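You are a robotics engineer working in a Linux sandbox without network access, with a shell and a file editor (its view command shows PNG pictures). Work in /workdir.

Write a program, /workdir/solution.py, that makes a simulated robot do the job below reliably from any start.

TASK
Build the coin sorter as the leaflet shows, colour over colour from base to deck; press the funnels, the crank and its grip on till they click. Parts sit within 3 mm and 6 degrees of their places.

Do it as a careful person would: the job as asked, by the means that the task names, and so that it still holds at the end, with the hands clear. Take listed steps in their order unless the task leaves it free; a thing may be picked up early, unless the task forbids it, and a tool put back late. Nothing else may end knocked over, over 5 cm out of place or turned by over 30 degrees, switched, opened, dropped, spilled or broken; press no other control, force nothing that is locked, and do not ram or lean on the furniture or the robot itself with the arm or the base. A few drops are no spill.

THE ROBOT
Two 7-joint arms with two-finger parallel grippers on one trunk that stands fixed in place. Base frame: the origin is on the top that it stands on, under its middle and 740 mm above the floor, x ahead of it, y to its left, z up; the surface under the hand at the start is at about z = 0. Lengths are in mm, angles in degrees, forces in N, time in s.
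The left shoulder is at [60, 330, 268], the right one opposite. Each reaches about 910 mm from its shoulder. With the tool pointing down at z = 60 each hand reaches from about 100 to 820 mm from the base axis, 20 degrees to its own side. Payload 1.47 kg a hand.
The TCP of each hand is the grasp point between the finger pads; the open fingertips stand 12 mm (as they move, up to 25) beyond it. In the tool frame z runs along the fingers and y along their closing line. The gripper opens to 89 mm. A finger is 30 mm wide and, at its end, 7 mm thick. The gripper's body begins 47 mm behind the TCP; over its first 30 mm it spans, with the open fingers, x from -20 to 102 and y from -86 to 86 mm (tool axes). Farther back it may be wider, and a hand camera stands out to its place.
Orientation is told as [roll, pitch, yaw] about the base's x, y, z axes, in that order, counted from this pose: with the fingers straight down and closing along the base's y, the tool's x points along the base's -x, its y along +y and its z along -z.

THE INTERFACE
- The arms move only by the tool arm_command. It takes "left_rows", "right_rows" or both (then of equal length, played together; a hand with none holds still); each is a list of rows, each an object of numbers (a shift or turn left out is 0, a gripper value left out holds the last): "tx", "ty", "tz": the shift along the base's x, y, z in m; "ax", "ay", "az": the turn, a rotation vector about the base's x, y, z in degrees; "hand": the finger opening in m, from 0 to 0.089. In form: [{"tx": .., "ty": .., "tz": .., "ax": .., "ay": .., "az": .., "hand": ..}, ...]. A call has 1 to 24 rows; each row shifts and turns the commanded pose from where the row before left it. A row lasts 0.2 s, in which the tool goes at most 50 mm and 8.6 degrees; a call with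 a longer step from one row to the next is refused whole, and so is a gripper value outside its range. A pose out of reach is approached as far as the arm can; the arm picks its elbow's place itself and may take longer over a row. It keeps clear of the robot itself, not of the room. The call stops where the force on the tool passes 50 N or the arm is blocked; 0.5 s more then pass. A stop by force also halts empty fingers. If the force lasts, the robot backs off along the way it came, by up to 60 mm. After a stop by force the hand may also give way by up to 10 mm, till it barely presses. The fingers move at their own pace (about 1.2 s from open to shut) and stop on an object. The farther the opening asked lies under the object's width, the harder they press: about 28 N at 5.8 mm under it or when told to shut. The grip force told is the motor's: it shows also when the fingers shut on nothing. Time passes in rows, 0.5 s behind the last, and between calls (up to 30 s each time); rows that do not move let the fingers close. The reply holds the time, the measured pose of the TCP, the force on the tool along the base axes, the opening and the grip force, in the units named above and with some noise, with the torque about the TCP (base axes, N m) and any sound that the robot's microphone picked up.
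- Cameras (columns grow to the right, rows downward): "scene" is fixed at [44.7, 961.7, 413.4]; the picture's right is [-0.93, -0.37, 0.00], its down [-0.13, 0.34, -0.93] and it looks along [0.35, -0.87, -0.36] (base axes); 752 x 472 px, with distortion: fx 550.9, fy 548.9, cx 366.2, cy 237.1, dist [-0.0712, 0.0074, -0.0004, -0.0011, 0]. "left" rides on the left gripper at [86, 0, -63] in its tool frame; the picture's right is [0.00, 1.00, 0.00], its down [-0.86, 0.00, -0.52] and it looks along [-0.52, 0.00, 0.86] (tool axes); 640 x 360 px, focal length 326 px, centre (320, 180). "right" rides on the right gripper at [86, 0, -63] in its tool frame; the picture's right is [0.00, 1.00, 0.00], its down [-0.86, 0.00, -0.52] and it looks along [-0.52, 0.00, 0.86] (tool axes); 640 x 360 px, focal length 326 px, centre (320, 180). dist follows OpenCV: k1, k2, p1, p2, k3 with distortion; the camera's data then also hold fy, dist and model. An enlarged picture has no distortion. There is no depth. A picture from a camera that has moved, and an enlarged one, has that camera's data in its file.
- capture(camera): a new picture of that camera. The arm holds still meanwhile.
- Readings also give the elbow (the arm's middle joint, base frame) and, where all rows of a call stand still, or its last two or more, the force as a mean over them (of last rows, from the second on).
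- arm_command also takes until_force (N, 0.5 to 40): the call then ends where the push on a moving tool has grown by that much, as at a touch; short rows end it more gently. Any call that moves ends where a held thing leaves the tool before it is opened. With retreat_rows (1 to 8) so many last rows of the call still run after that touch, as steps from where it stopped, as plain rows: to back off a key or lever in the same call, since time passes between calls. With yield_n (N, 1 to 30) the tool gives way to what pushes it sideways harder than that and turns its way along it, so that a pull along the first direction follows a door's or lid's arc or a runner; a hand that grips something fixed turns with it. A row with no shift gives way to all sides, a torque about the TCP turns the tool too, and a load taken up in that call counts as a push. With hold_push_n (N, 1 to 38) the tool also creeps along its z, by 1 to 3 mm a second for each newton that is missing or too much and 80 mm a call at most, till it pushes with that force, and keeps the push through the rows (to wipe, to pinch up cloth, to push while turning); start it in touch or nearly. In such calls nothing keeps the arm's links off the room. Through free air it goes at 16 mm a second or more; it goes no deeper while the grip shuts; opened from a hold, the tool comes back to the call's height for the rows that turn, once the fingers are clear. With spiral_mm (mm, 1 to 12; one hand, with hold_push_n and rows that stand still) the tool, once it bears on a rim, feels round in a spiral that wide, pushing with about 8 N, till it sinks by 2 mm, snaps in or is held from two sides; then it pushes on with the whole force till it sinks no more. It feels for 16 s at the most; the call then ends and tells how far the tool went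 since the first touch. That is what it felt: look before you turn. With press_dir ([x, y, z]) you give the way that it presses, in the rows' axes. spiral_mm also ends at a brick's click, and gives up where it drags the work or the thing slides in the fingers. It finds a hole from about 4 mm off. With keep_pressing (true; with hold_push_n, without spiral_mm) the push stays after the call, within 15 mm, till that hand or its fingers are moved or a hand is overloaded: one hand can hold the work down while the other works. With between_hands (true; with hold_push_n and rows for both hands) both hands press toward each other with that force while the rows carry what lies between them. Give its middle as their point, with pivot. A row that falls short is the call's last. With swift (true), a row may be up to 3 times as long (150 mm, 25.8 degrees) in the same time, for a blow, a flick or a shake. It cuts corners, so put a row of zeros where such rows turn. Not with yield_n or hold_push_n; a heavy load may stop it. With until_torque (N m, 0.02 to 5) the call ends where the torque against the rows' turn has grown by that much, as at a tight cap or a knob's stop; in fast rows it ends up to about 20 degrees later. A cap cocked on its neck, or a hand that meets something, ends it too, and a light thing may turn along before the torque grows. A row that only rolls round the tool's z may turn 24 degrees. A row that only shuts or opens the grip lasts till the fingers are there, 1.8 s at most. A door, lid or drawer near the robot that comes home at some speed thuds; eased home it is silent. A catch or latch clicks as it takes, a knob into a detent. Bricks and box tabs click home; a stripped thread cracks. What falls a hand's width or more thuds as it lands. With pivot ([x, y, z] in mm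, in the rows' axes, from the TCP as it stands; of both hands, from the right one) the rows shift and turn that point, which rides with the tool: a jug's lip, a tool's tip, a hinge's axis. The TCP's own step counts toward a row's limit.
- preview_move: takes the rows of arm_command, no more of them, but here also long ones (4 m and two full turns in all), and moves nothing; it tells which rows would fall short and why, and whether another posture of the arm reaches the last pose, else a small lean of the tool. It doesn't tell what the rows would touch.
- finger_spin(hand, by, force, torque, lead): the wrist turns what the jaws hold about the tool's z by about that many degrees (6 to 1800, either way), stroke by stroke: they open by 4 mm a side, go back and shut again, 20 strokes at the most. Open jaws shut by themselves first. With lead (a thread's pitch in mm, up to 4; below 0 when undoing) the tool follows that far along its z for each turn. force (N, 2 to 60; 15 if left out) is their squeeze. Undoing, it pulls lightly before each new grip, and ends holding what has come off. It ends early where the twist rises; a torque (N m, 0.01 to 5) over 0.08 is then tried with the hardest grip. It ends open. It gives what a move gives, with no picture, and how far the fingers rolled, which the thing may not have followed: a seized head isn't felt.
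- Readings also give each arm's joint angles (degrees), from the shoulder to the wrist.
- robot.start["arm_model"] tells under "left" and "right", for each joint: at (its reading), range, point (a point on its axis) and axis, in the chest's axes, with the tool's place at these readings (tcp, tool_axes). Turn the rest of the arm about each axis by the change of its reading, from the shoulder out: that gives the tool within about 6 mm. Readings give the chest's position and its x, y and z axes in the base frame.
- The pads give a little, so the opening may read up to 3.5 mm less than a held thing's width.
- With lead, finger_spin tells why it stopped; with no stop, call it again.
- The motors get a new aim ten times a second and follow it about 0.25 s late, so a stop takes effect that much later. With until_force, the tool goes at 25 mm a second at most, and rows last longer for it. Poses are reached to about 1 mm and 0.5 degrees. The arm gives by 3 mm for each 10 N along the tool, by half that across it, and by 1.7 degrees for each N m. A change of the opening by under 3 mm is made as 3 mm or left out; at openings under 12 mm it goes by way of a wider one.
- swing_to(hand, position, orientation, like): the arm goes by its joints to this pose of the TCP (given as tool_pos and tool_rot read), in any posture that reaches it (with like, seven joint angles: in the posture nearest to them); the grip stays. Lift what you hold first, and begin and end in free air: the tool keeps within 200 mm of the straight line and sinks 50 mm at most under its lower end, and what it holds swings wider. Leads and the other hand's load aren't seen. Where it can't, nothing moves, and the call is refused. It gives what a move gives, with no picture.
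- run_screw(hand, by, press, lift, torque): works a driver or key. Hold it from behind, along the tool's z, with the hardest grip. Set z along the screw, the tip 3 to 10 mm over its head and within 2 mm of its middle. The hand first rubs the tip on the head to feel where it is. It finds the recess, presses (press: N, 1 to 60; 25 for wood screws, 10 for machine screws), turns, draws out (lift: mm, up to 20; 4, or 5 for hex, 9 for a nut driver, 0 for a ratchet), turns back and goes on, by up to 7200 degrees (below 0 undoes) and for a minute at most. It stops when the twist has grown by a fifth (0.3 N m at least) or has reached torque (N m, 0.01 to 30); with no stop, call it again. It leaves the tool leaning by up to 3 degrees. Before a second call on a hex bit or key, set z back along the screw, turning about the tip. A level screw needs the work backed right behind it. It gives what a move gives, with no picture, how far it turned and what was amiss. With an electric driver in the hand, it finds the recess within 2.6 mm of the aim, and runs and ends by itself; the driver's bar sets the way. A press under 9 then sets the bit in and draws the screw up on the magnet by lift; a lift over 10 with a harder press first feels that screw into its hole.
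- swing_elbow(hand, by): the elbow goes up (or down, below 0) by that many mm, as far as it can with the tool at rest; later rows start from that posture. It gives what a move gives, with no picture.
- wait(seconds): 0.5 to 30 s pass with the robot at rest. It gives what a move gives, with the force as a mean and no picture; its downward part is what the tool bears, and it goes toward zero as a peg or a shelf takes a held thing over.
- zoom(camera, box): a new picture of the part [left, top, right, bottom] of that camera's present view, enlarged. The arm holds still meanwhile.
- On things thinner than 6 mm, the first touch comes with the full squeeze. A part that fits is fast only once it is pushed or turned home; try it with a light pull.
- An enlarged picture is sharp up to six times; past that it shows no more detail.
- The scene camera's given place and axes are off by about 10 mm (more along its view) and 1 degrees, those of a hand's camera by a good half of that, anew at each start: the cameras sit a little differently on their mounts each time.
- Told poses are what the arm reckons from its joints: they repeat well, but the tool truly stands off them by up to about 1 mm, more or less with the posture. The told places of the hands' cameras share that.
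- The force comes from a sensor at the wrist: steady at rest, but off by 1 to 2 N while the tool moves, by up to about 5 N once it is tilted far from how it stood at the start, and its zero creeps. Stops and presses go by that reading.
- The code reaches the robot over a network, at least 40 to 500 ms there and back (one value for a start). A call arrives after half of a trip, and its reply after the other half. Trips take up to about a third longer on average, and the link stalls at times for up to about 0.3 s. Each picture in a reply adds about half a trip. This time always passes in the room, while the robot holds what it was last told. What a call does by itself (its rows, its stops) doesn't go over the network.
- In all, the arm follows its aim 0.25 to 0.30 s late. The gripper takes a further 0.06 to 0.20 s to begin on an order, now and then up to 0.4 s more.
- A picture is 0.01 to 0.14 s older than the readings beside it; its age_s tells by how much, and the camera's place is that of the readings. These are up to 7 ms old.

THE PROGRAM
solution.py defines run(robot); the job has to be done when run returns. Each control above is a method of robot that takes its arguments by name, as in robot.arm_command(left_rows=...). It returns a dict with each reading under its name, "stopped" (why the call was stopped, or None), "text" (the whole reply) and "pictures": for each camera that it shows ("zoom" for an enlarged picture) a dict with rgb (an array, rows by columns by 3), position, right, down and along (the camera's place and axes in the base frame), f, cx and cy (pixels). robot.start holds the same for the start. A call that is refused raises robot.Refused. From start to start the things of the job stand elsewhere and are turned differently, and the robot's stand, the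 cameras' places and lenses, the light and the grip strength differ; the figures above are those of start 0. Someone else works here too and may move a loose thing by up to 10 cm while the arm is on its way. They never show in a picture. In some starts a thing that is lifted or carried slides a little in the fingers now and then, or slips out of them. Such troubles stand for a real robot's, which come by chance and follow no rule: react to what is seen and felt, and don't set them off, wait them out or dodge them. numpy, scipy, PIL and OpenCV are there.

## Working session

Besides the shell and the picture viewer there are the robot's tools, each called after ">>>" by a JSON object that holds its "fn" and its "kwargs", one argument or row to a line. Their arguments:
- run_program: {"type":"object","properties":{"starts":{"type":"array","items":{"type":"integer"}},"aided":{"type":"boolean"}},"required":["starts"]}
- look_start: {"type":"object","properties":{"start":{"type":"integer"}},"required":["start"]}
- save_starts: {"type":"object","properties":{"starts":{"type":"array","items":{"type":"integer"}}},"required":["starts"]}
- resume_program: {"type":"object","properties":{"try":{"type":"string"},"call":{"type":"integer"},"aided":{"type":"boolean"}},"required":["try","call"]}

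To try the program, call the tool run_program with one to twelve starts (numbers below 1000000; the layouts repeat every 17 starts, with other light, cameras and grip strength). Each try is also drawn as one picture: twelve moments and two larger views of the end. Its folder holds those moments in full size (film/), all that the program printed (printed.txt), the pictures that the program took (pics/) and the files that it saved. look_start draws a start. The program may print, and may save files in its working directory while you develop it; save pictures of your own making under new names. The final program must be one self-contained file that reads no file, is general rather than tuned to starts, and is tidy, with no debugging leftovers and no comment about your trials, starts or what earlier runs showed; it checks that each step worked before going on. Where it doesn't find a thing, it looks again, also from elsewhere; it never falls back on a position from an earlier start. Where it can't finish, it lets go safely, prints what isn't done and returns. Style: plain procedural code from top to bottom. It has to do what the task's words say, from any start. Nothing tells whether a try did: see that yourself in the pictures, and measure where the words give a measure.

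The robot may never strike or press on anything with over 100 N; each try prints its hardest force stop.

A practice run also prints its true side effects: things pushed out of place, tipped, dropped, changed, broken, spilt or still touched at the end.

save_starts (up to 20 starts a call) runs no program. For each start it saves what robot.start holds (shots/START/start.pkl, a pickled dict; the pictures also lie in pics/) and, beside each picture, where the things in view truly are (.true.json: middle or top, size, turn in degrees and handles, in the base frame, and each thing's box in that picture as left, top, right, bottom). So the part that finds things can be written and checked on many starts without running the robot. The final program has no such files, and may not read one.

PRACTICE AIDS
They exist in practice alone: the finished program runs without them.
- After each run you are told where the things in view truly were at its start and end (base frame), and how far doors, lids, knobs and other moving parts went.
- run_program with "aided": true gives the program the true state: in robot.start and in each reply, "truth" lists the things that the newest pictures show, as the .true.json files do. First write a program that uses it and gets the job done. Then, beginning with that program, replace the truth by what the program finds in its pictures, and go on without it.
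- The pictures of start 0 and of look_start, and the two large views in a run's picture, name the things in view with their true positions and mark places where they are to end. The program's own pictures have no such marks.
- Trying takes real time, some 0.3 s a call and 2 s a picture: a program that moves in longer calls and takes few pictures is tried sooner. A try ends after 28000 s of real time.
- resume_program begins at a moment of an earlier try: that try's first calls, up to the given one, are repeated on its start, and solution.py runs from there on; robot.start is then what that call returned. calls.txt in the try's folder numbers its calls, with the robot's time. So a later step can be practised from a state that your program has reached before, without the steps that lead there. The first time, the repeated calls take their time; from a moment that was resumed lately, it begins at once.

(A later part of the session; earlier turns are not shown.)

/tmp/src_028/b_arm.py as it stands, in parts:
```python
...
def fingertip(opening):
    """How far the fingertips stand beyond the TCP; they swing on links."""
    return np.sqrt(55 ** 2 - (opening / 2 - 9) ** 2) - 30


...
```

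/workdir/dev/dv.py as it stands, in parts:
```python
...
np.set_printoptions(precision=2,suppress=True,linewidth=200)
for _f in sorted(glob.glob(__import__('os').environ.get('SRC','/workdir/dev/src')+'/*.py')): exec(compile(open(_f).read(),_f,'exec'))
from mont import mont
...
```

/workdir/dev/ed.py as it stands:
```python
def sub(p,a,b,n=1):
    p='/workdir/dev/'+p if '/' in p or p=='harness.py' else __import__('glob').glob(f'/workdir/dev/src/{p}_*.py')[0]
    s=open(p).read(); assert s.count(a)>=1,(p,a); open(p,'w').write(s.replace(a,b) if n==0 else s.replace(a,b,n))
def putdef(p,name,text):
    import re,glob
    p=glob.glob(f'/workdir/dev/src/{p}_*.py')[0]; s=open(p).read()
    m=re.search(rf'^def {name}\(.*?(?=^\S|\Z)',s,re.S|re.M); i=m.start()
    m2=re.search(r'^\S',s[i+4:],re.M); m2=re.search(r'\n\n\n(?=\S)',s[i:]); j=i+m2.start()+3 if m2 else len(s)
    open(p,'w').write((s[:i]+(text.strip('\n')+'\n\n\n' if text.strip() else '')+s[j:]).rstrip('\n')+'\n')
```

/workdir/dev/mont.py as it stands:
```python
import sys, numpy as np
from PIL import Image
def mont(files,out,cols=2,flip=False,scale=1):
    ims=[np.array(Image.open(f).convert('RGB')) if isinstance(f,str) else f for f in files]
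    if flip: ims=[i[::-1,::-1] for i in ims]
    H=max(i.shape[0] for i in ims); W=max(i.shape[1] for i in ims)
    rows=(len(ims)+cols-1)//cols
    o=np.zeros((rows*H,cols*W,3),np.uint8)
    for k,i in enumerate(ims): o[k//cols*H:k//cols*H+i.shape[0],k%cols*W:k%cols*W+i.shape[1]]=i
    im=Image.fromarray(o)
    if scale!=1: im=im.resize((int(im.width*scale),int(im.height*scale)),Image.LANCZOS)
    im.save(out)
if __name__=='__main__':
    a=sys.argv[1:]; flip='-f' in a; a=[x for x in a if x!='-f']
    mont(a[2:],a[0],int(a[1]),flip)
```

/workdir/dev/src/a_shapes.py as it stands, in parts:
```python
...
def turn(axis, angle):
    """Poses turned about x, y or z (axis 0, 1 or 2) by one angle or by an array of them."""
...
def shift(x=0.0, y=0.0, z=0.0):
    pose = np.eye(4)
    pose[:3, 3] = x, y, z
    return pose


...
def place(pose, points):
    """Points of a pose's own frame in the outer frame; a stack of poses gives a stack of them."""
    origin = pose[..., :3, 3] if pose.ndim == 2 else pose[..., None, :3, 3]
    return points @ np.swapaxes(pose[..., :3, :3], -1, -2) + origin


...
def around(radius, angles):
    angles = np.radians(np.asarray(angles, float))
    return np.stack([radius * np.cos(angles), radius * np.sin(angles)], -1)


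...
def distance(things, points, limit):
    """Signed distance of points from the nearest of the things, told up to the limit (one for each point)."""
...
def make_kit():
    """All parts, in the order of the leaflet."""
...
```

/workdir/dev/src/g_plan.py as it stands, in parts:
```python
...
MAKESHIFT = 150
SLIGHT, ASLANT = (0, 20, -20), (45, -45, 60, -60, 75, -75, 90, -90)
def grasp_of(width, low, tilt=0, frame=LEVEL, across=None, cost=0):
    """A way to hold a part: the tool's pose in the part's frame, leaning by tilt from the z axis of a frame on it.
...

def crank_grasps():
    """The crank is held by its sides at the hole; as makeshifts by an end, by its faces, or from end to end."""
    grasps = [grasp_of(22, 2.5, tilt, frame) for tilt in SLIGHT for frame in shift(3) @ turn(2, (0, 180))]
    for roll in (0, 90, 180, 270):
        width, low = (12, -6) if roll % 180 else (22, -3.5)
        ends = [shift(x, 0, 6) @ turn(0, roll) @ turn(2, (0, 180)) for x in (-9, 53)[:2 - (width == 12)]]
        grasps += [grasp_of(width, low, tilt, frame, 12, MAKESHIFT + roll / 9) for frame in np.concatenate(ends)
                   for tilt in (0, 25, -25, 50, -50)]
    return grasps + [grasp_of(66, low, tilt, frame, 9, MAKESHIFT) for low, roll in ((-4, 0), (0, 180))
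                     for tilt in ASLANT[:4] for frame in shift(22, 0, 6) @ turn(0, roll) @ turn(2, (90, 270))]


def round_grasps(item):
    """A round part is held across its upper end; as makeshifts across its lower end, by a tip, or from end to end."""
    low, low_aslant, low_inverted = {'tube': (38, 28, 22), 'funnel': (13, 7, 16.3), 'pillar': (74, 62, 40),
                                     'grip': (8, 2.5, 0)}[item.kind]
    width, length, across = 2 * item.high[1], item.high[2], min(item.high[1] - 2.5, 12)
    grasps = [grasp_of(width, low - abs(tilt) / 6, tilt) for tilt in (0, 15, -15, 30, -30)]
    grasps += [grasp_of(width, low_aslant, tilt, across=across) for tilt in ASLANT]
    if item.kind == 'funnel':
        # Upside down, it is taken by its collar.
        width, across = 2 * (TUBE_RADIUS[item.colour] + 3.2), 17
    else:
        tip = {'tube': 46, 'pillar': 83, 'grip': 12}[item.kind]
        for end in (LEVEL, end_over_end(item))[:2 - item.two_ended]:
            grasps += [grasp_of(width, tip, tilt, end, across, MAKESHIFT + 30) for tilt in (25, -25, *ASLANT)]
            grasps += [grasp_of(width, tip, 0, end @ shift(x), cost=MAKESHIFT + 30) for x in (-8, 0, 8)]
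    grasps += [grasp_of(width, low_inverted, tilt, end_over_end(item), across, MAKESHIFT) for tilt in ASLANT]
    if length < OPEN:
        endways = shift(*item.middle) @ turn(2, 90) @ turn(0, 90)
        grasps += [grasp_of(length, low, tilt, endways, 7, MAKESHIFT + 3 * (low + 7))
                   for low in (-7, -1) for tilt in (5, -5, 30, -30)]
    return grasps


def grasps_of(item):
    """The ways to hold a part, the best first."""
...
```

>>> {"fn": "resume_program", "kwargs": {
  "try": "028_start373",
  "call": 658
}}

```text
start 373: the program ran to its end; ended at 1517 s after 290 calls; force stops 0; side effects: none; picture: runs/031_start373/film.png
truly, at the start (base frame, mm): sorter base middle [416.0, 115.0, 11.0], turned -94.0 degrees; dime sorting tube middle [361.0, -175.0, 40.0], turned -91.0 degrees; cent sorting tube middle [353.0, -53.0, 40.0], turned -74.0 degrees; nickel sorting tube middle [335.0, -234.0, 40.0], turned -90.0 degrees; quarter sorting tube middle [323.0, -116.0, 40.0], turned 106.0 degrees; sorter pillar middle [407.0, -36.0, 64.0], turned -90.0 degrees; sorter pillar middle [407.0, -102.0, 64.0], turned -90.0 degrees; sorter pillar middle [407.0, -168.0, 64.0], turned -90.0 degrees; sorter pillar middle [407.0, -234.0, 64.0], turned -90.0 degrees; sorting deck middle [425.0, 485.0, 37.0], turned -90.0 degrees; hopper ring middle [264.0, 342.0, 26.0], turned -90.0 degrees; star wheel middle [255.0, 508.0, 36.0], turned -90.0 degrees; dime funnel middle [263.0, -102.0, 21.0], turned -90.0 degrees; cent funnel middle [249.0, -195.0, 21.0], turned -110.0 degrees; nickel funnel middle [261.0, -7.0, 21.0], turned 157.0 degrees; quarter funnel middle [133.0, -140.0, 13.0], turned 132.0 degrees
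truly, at the end (base frame, mm): sorter base middle [416.0, 115.0, 11.0], turned -94.0 degrees; dime sorting tube middle [388.0, 148.0, 41.0], turned 44.0 degrees; cent sorting tube middle [384.0, 88.0, 41.0], turned -25.0 degrees; nickel sorting tube middle [444.0, 83.0, 41.0], turned -50.0 degrees; quarter sorting tube middle [448.0, 143.0, 41.0], turned 136.0 degrees; sorter pillar middle [349.0, 194.0, 64.0], turned -64.0 degrees; sorter pillar middle [483.0, 37.0, 64.0], turned -58.0 degrees; sorter pillar middle [338.0, 48.0, 64.0], turned -118.0 degrees; sorter pillar middle [494.0, 182.0, 64.0], turned 7.0 degrees; sorting deck middle [416.0, 115.0, 124.0], turned -95.0 degrees; hopper ring middle [416.0, 115.0, 131.0], turned 6.0 degrees; star wheel middle [416.0, 114.0, 141.0], turned 177.0 degrees; dime funnel middle [388.0, 148.0, 78.0], turned -58.0 degrees; cent funnel middle [384.0, 88.0, 78.0], turned 86.0 degrees; nickel funnel middle [444.0, 83.0, 78.0], turned -158.0 degrees; quarter funnel middle [448.0, 143.0, 78.0], turned -81.0 degrees
Setback: resumed.
Setback: the pillar cannot be reached.
crank True
```

```bash
cd /workdir/runs; grep -n "do_step\|set_aside\|follow crank\|measure_load\|inspect crank\|left the\|stopped" 030_start365/log.txt | cut -c1-190 | sed -n 1,50p; echo; sed -n 8,36p 031_start373/log.txt | cut -c1-190
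```

```text
11:1295.2 #18    inspect crank = True shot4 q0.70 <[399.5 215.    1.4] z[  1 -11  99] a108.2> [6s]
13:1295.2 #18   > do_step deck
21:1327.5 #35   do_step deck !! the green funnel does not sit right
44:1483.8 #129  > do_step green funnel
57:1626.1 #206  do_step green funnel !! the green funnel is not to be found
59:1641.8 #207  > do_step deck
67:1665.0 #222  do_step deck !! the green funnel does not sit right
90:1824.2 #316  > do_step green funnel
103:1968.6 #394  do_step green funnel !! the green funnel is not to be found
105:1984.9 #395  > do_step deck
113:2008.2 #410  do_step deck !! the green funnel does not sit right
136:2170.4 #504  > do_step green funnel
149:2313.0 #582  do_step green funnel !! the green funnel is not to be found
151:2328.7 #583  > do_step deck
156:2351.7 #598  > do_step hopper ring
159:2364.9 #606  > do_step star wheel
162:2375.4 #613  > do_step crank
164:2375.4 #613  do_step crank !! the crank cannot be reached
166:2377.6 #614  > do_step crank
168:2377.6 #614   > set_aside crank
178:2401.0 #624    follow crank shot133 = True q0.71 <[400.6 214.5   1.4] z[  1 -11  99] a108.1> 
179:2409.1 #627    follow crank shot134 = True q0.68 <[400.3 215.3   1.4] z[  1 -11  99] a108.3> 
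180:2418.0 #633       | arm_command stopped in row 3 (left hand): the held thing left the tool 
181:2418.0 #633   set_aside crank !! the left hand was stopped on its way
182:2418.0 #633  do_step crank !! the left hand was stopped on its way
192:2488.2 #662   inspect crank = True shot138 q0.85 <[436.6 218.1   0. ] z[  0   0 100] a139.5> [3s]
194:2488.2 #662  > do_step crank
196:2497.7 #667   follow crank shot139 = True q0.87 <[436.3 218.2   0. ] z[  0   0 100] a139.4> 
197:2504.5 #670   follow crank shot140 = True q0.87 <[436.7 217.7   0.1] z[  0   0 100] a139.5> 
199:2519.6 #681   measure_load shot141 d [-0.3 -0.1  0.2] [ 0.  -0.4  0.2] share 0.86 fits 2 w 22.1
201:2525.2 #684       | arm_command stopped in row 9 (left hand): touch 
209:2542.9 #699  > do_step grip
214:2580.9 #722   measure_load shot144 d [ 0.3 -0.4 -0.2] [ 0.3 -0.2  0.5] share 0.92 fits 2 w 20.8
216:2585.9 #725       | arm_command stopped in row 7 (left hand): touch 

1035.2 #11    find pillar 1-2 (0.40,<[503.4 -17.6   7.1] z[20 98 -5] a169.2>) [20s]
1035.2 #11    find pillar 1-2 (0.35,<[525.3  89.6   1.7] z[-20 -98   6] a-12.4>) [14s]
1035.2 #11    find pillar 1-2 (0.00,None) [0s]
1082.3 #22    inspect pillar = True shot4 q0.58 <[499.8 -16.6   9. ] z[27 96  0] a-105.9> [8s]
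1082.3 #22   locate pillar = True  [45s]
1082.3 #22   > do_step pillar
1082.3 #22    plan_transfer pillar = None  
1082.3 #22   do_step pillar !! the pillar cannot be reached
1082.3 #22   > withdraw right
1091.2 #23   > do_step pillar
1091.2 #23    plan_transfer pillar = None  
1091.2 #23    > set_aside pillar
1091.2 #23     spare_places pillar = ([ 460. -360.    0.],[140. 120.   0.],[ 360. -360.    0.],[140. 120.   0.],[ 160. -180.    0.],[180.  60.   0.])  
1091.2 #23     plan_transfer pillar = plan right c288 tool <[500.2 -15.2  31.6] z[ 14  48 -87] a-105.9> q[-14.  -1.  38. 136.  47.  33.  93.]  [6s]
1091.2 #23     plan_transfer pillar = plan right c115 tool <[ 460.  -324.7   30.8] z[  0 -71 -71] a-90.0> q[ 44.  16. -11. 119. -34.  77. 141.]  
1091.2 #23     plan_transfer pillar = plan right c212 tool <[ 435.1 -335.1   30.8] z[ 50 -50 -71] a-45.0> q[ -55.  -59.   82.  142. -153.  -36. -126.]  
1091.2 #23     plan_transfer pillar = plan right c133 tool <[ 483.  -337.    31.7] z[-35 -35 -87] a45.0> q[ 37.  28. -29.  94.  -4.  85. -36.]  
1091.2 #23     plan_transfer pillar = plan right c115 tool <[ 460.  -324.7   30.8] z[  0 -71 -71] a-90.0> q[ 44.  16. -11. 119. -34.  77. 141.]  
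1091.2 #23     plan_transfer pillar = plan right c212 tool <[ 435.1 -335.1   30.8] z[ 50 -50 -71] a-45.0> q[ -55.  -59.   82.  142. -153.  -36. -126.]  
1091.2 #23     plan_transfer pillar = plan right c133 tool <[ 483.  -337.    31.7] z[-35 -35 -87] a45.0> q[ 37.  28. -29.  94.  -4.  85. -36.]  
1091.2 #23     plan_transfer pillar = plan left c138 tool <[140.   92.   30.5] z[  0  26 -97] a-90.0> q[ 86. -20.  -9. 146.  -7.  68.  -9.]  
1091.2 #23     plan_transfer pillar = plan left c113 tool <[163.   97.   31.7] z[-35  35 -87] a-45.0> q[ 85.   2. -28. 126.   7.  82.   9.]  [2s]
1091.2 #23     plan_transfer pillar = plan right c113 tool <[175.3 120.   30.8] z[-71   0 -71] a180.0> q[  40.   35.   12.   90.   27.   87. -138.]  [2s]
1091.2 #23     plan_transfer pillar = plan right c176 tool <[163.  143.   31.7] z[-35 -35 -87] a45.0> q[65. 44.  5. 64.  9. 99. 24.]  [3s]
1091.2 #23     plan_transfer pillar = plan left c138 tool <[140.   92.   30.5] z[  0  26 -97] a-90.0> q[ 86. -20.  -9. 146.  -7.  68.  -9.]  
1091.2 #23     plan_transfer pillar = plan left c113 tool <[163.   97.   31.7] z[-35  35 -87] a-45.0> q[ 85.   2. -28. 126.   7.  82.   9.]  [2s]
1091.2 #23     plan_transfer pillar = plan right c113 tool <[175.3 120.   30.8] z[-71   0 -71] a-180.0> q[  40.   35.   12.   90.   27.   87. -138.]  [3s]
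1091.2 #23     plan_transfer pillar = plan right c176 tool <[163.  143.   31.7] z[-35 -35 -87] a45.0> q[65. 44.  5. 64.  9. 99. 24.]  [3s]
1091.2 #23     plan_transfer pillar = plan right c120 tool <[ 360.  -324.7   30.8] z[  0 -71 -71] a-90.0> q[ 27.   3.  15. 135. -33.  79. 150.]  
```

```bash
cd /workdir/dev; cat > /tmp/e9.py <<'P'
import sys; sys.path.insert(0,'/workdir/dev')
from ed import *
putdef('g','crank_grasps','''def crank_grasps():
    """The crank is held by its sides at the hole; as makeshifts elsewhere along it, by its faces, or by its ends."""
    grasps = [grasp_of(22, 2.5, tilt, frame) for tilt in SLIGHT for frame in shift(3) @ turn(2, (0, 180))]
    for roll, tilt in product((0, 90, 180, 270), (0, 25, -25, 50, -50)):
        width, low, places = (12, -6, (-4, 15)) if roll % 180 else (22, -3.5, (-4, 22, 48))
        grasps += [grasp_of(width, low, tilt, frame, around(30, tilt)[0], MAKESHIFT + roll / 9)
                   for x in places for frame in shift(x, 0, 6) @ turn(0, roll) @ turn(2, (0, 180))]
    return grasps + [grasp_of(66, low, tilt, frame, 9, MAKESHIFT) for low, roll in ((-4, 0), (0, 180))
                     for tilt in ASLANT[:4] for frame in shift(22, 0, 6) @ turn(0, roll) @ turn(2, (90, 270))]
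''')
sub('g',"tip = {'tube': 46, 'pillar': 83, 'grip': 12}[item.kind]","tip = {'tube': 52, 'pillar': 87, 'grip': 14}[item.kind]")
sub('g','''            grasps += [grasp_of(width, tip, tilt, end, across, MAKESHIFT + 30) for tilt in (25, -25, *ASLANT)]
''','''            for tilt in (25, -25, *ASLANT):
                cos, sin = around(1, abs(tilt))
                low = tip - max(0, 30 * cos - across) * sin / cos
                grasps.append(grasp_of(width, low, tilt, end, across, MAKESHIFT + 30))
''')
sub('g',"        tip = {'tube'","        # The fingertips cross the axis at the height tip.\n        tip = {'tube'")
P
python /tmp/e9.py; cat > t52.py <<'P'
from dv import *
from collections import Counter
for it in make_kit():
    if it.name in ('crank','grip','green tube','green funnel') or it.kind=='pillar' and 'p' not in globals():
        if it.kind=='pillar': p=1
        it.pose=np.eye(4); out=Counter()
        for g in grasps_of(it):
            x,z=np.mgrid[-15:15.1:1,-30:0.1:1].reshape(2,-1)
            n=min((distance([it],place(g.pose,np.c_[x,np.full(len(x),s*(g.width/2-.6)),z+fingertip(g.width)]),1.)<0).sum() for s in (-1,1))
            out[(round(g.width),int(g.cost>=150),int(n)//10*10)]+=1
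        print(it.name,sorted(out))
P
python t52.py; export OMP_NUM_THREADS=1; (timeout 500 python mc.py "[$(cat /tmp/hard.txt)][::2]" > /tmp/mc_b0.txt 2>&1 &) ; timeout 500 python mc.py "[$(cat /tmp/hard.txt)][1::2]" > /tmp/mc_b1.txt 2>&1; sleep 30; cat /tmp/mc_b?.txt | grep "FAIL\|rror\|T "; cat /tmp/mc_b?.txt | wc -l
```

```text
green tube [(25, 0, 160), (25, 0, 180), (25, 0, 190), (25, 0, 200), (25, 0, 210), (25, 0, 240), (25, 1, 80), (25, 1, 90), (25, 1, 160), (25, 1, 180), (25, 1, 210), (25, 1, 240), (64, 1, 40), (64, 1, 70), (64, 1, 80)]
green funnel [(26, 1, 60), (26, 1, 70), (31, 1, 50), (31, 1, 60), (31, 1, 70), (31, 1, 90), (44, 0, 80)]
pillar [(18, 0, 90), (18, 0, 100), (18, 0, 150), (18, 0, 160), (18, 0, 170), (18, 0, 180), (18, 1, 60), (18, 1, 70), (18, 1, 90), (18, 1, 100), (18, 1, 170), (18, 1, 180)]
crank [(12, 1, 180), (12, 1, 230), (12, 1, 280), (12, 1, 310), (12, 1, 370), (12, 1, 380), (12, 1, 520), (12, 1, 530), (22, 0, 160), (22, 0, 290), (22, 1, 80), (22, 1, 90), (22, 1, 100), (22, 1, 130), (22, 1, 220), (22, 1, 310), (66, 1, 10), (66, 1, 30), (66, 1, 40), (66, 1, 80)]
grip [(21, 0, 70), (21, 0, 80), (21, 0, 120), (21, 0, 140), (21, 0, 160), (21, 1, 60), (21, 1, 70), (21, 1, 80), (21, 1, 90), (21, 1, 160), (21, 1, 170), (29, 1, 0), (29, 1, 40), (29, 1, 80), (29, 1, 150)]
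45 st370 grip#16 on at [ 27.  20. 132.] w[306.  63.] z[0. 0. 1.]  FAIL 25s
99 st362 grip#16 on at [-17. -37. 128.] w[421.  28.] z[ 1. -0.  0.]  FAIL 21s
140 st369 pillar#10 on at [-75. -14.  30.] w[346. 201.] z[-1.   0.3  0. ]  push12T TAKE60 14s
151 st368 pillar#11 beside at [  14. -106.    9.] w[269. 115.] z[-0.1  1.   0. ]  push12T push12T TAKE60 24s
164 st369 pillar#8 beside at [ -35. -105.    9.] w[254. 166.] z[-0. -1.  0.]  push12T push12T TAKE48 18s
96 st358 crank#15 on at [  5.  30. 135.] w[287.   1.] z[-0.2 -0.1  1. ]  FAIL 2s
152 st369 pillar#10 beside at [ 19. 110.   9.] w[465. 100.] z[0.1 1.  0. ]  push12T TAKE48 9s
35
```

```bash
cd /workdir; ls dev dev/src; wc -l dev/src/*.py; ls runs | tail -20
```

```text
dev:
build.sh
cal0.pkl
carve.py
case.json
collect.py
crop.py
drops.py
dv.py
ed.py
harness.py
kin.py
kin2.py
lib0.py
lib1.py
lib2.py
m1.py
m2.py
m3.py
mc.py
meas.py
mont.py
mv.py
ortho.py
ovl.py
plot.py
probe1.py
probe2.py
resume.py
rs.py
seeat.py
src
t1.py
t10.py
t11.py
t12.py
t13.py
t14.py
t15.py
t16.py
t17.py
t18.py
t19.py
t2.py
t20.py
t21.py
t22.py
t23.py
t24.py
t25.py
t26.py
t27.py
t28.py
t29.py
t3.py
t30.py
t31.py
t32.py
t33.py
t34.py
t35.py
t36.py
t37.py
t38.py
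t39.py
t4.py
t40.py
t41.py
t42.py
t43.py
t44.py
t45.py
t46.py
t47.py
t48.py
t49.py
t5.py
t50.py
t51.py
t52.py
t6.py
t7.py
t8.py
t9.py
tr.py

dev/src:
a_shapes.py
b_arm.py
c_look.py
d_fit.py
e_find.py
f_survey.py
g_plan.py
h_handle.py
i_main.py
   304 dev/src/a_shapes.py
   393 dev/src/b_arm.py
    98 dev/src/c_look.py
   175 dev/src/d_fit.py
   284 dev/src/e_find.py
   179 dev/src/f_survey.py
   269 dev/src/g_plan.py
   310 dev/src/h_handle.py
   246 dev/src/i_main.py
  2258 total
027_start347
027_start349
027_start350
027_start353
027_start354
027_start355
028_start358
028_start359
028_start361
028_start362
028_start364
028_start365
028_start367
028_start368
028_start369
028_start370
028_start372
028_start373
030_start365
031_start373
```

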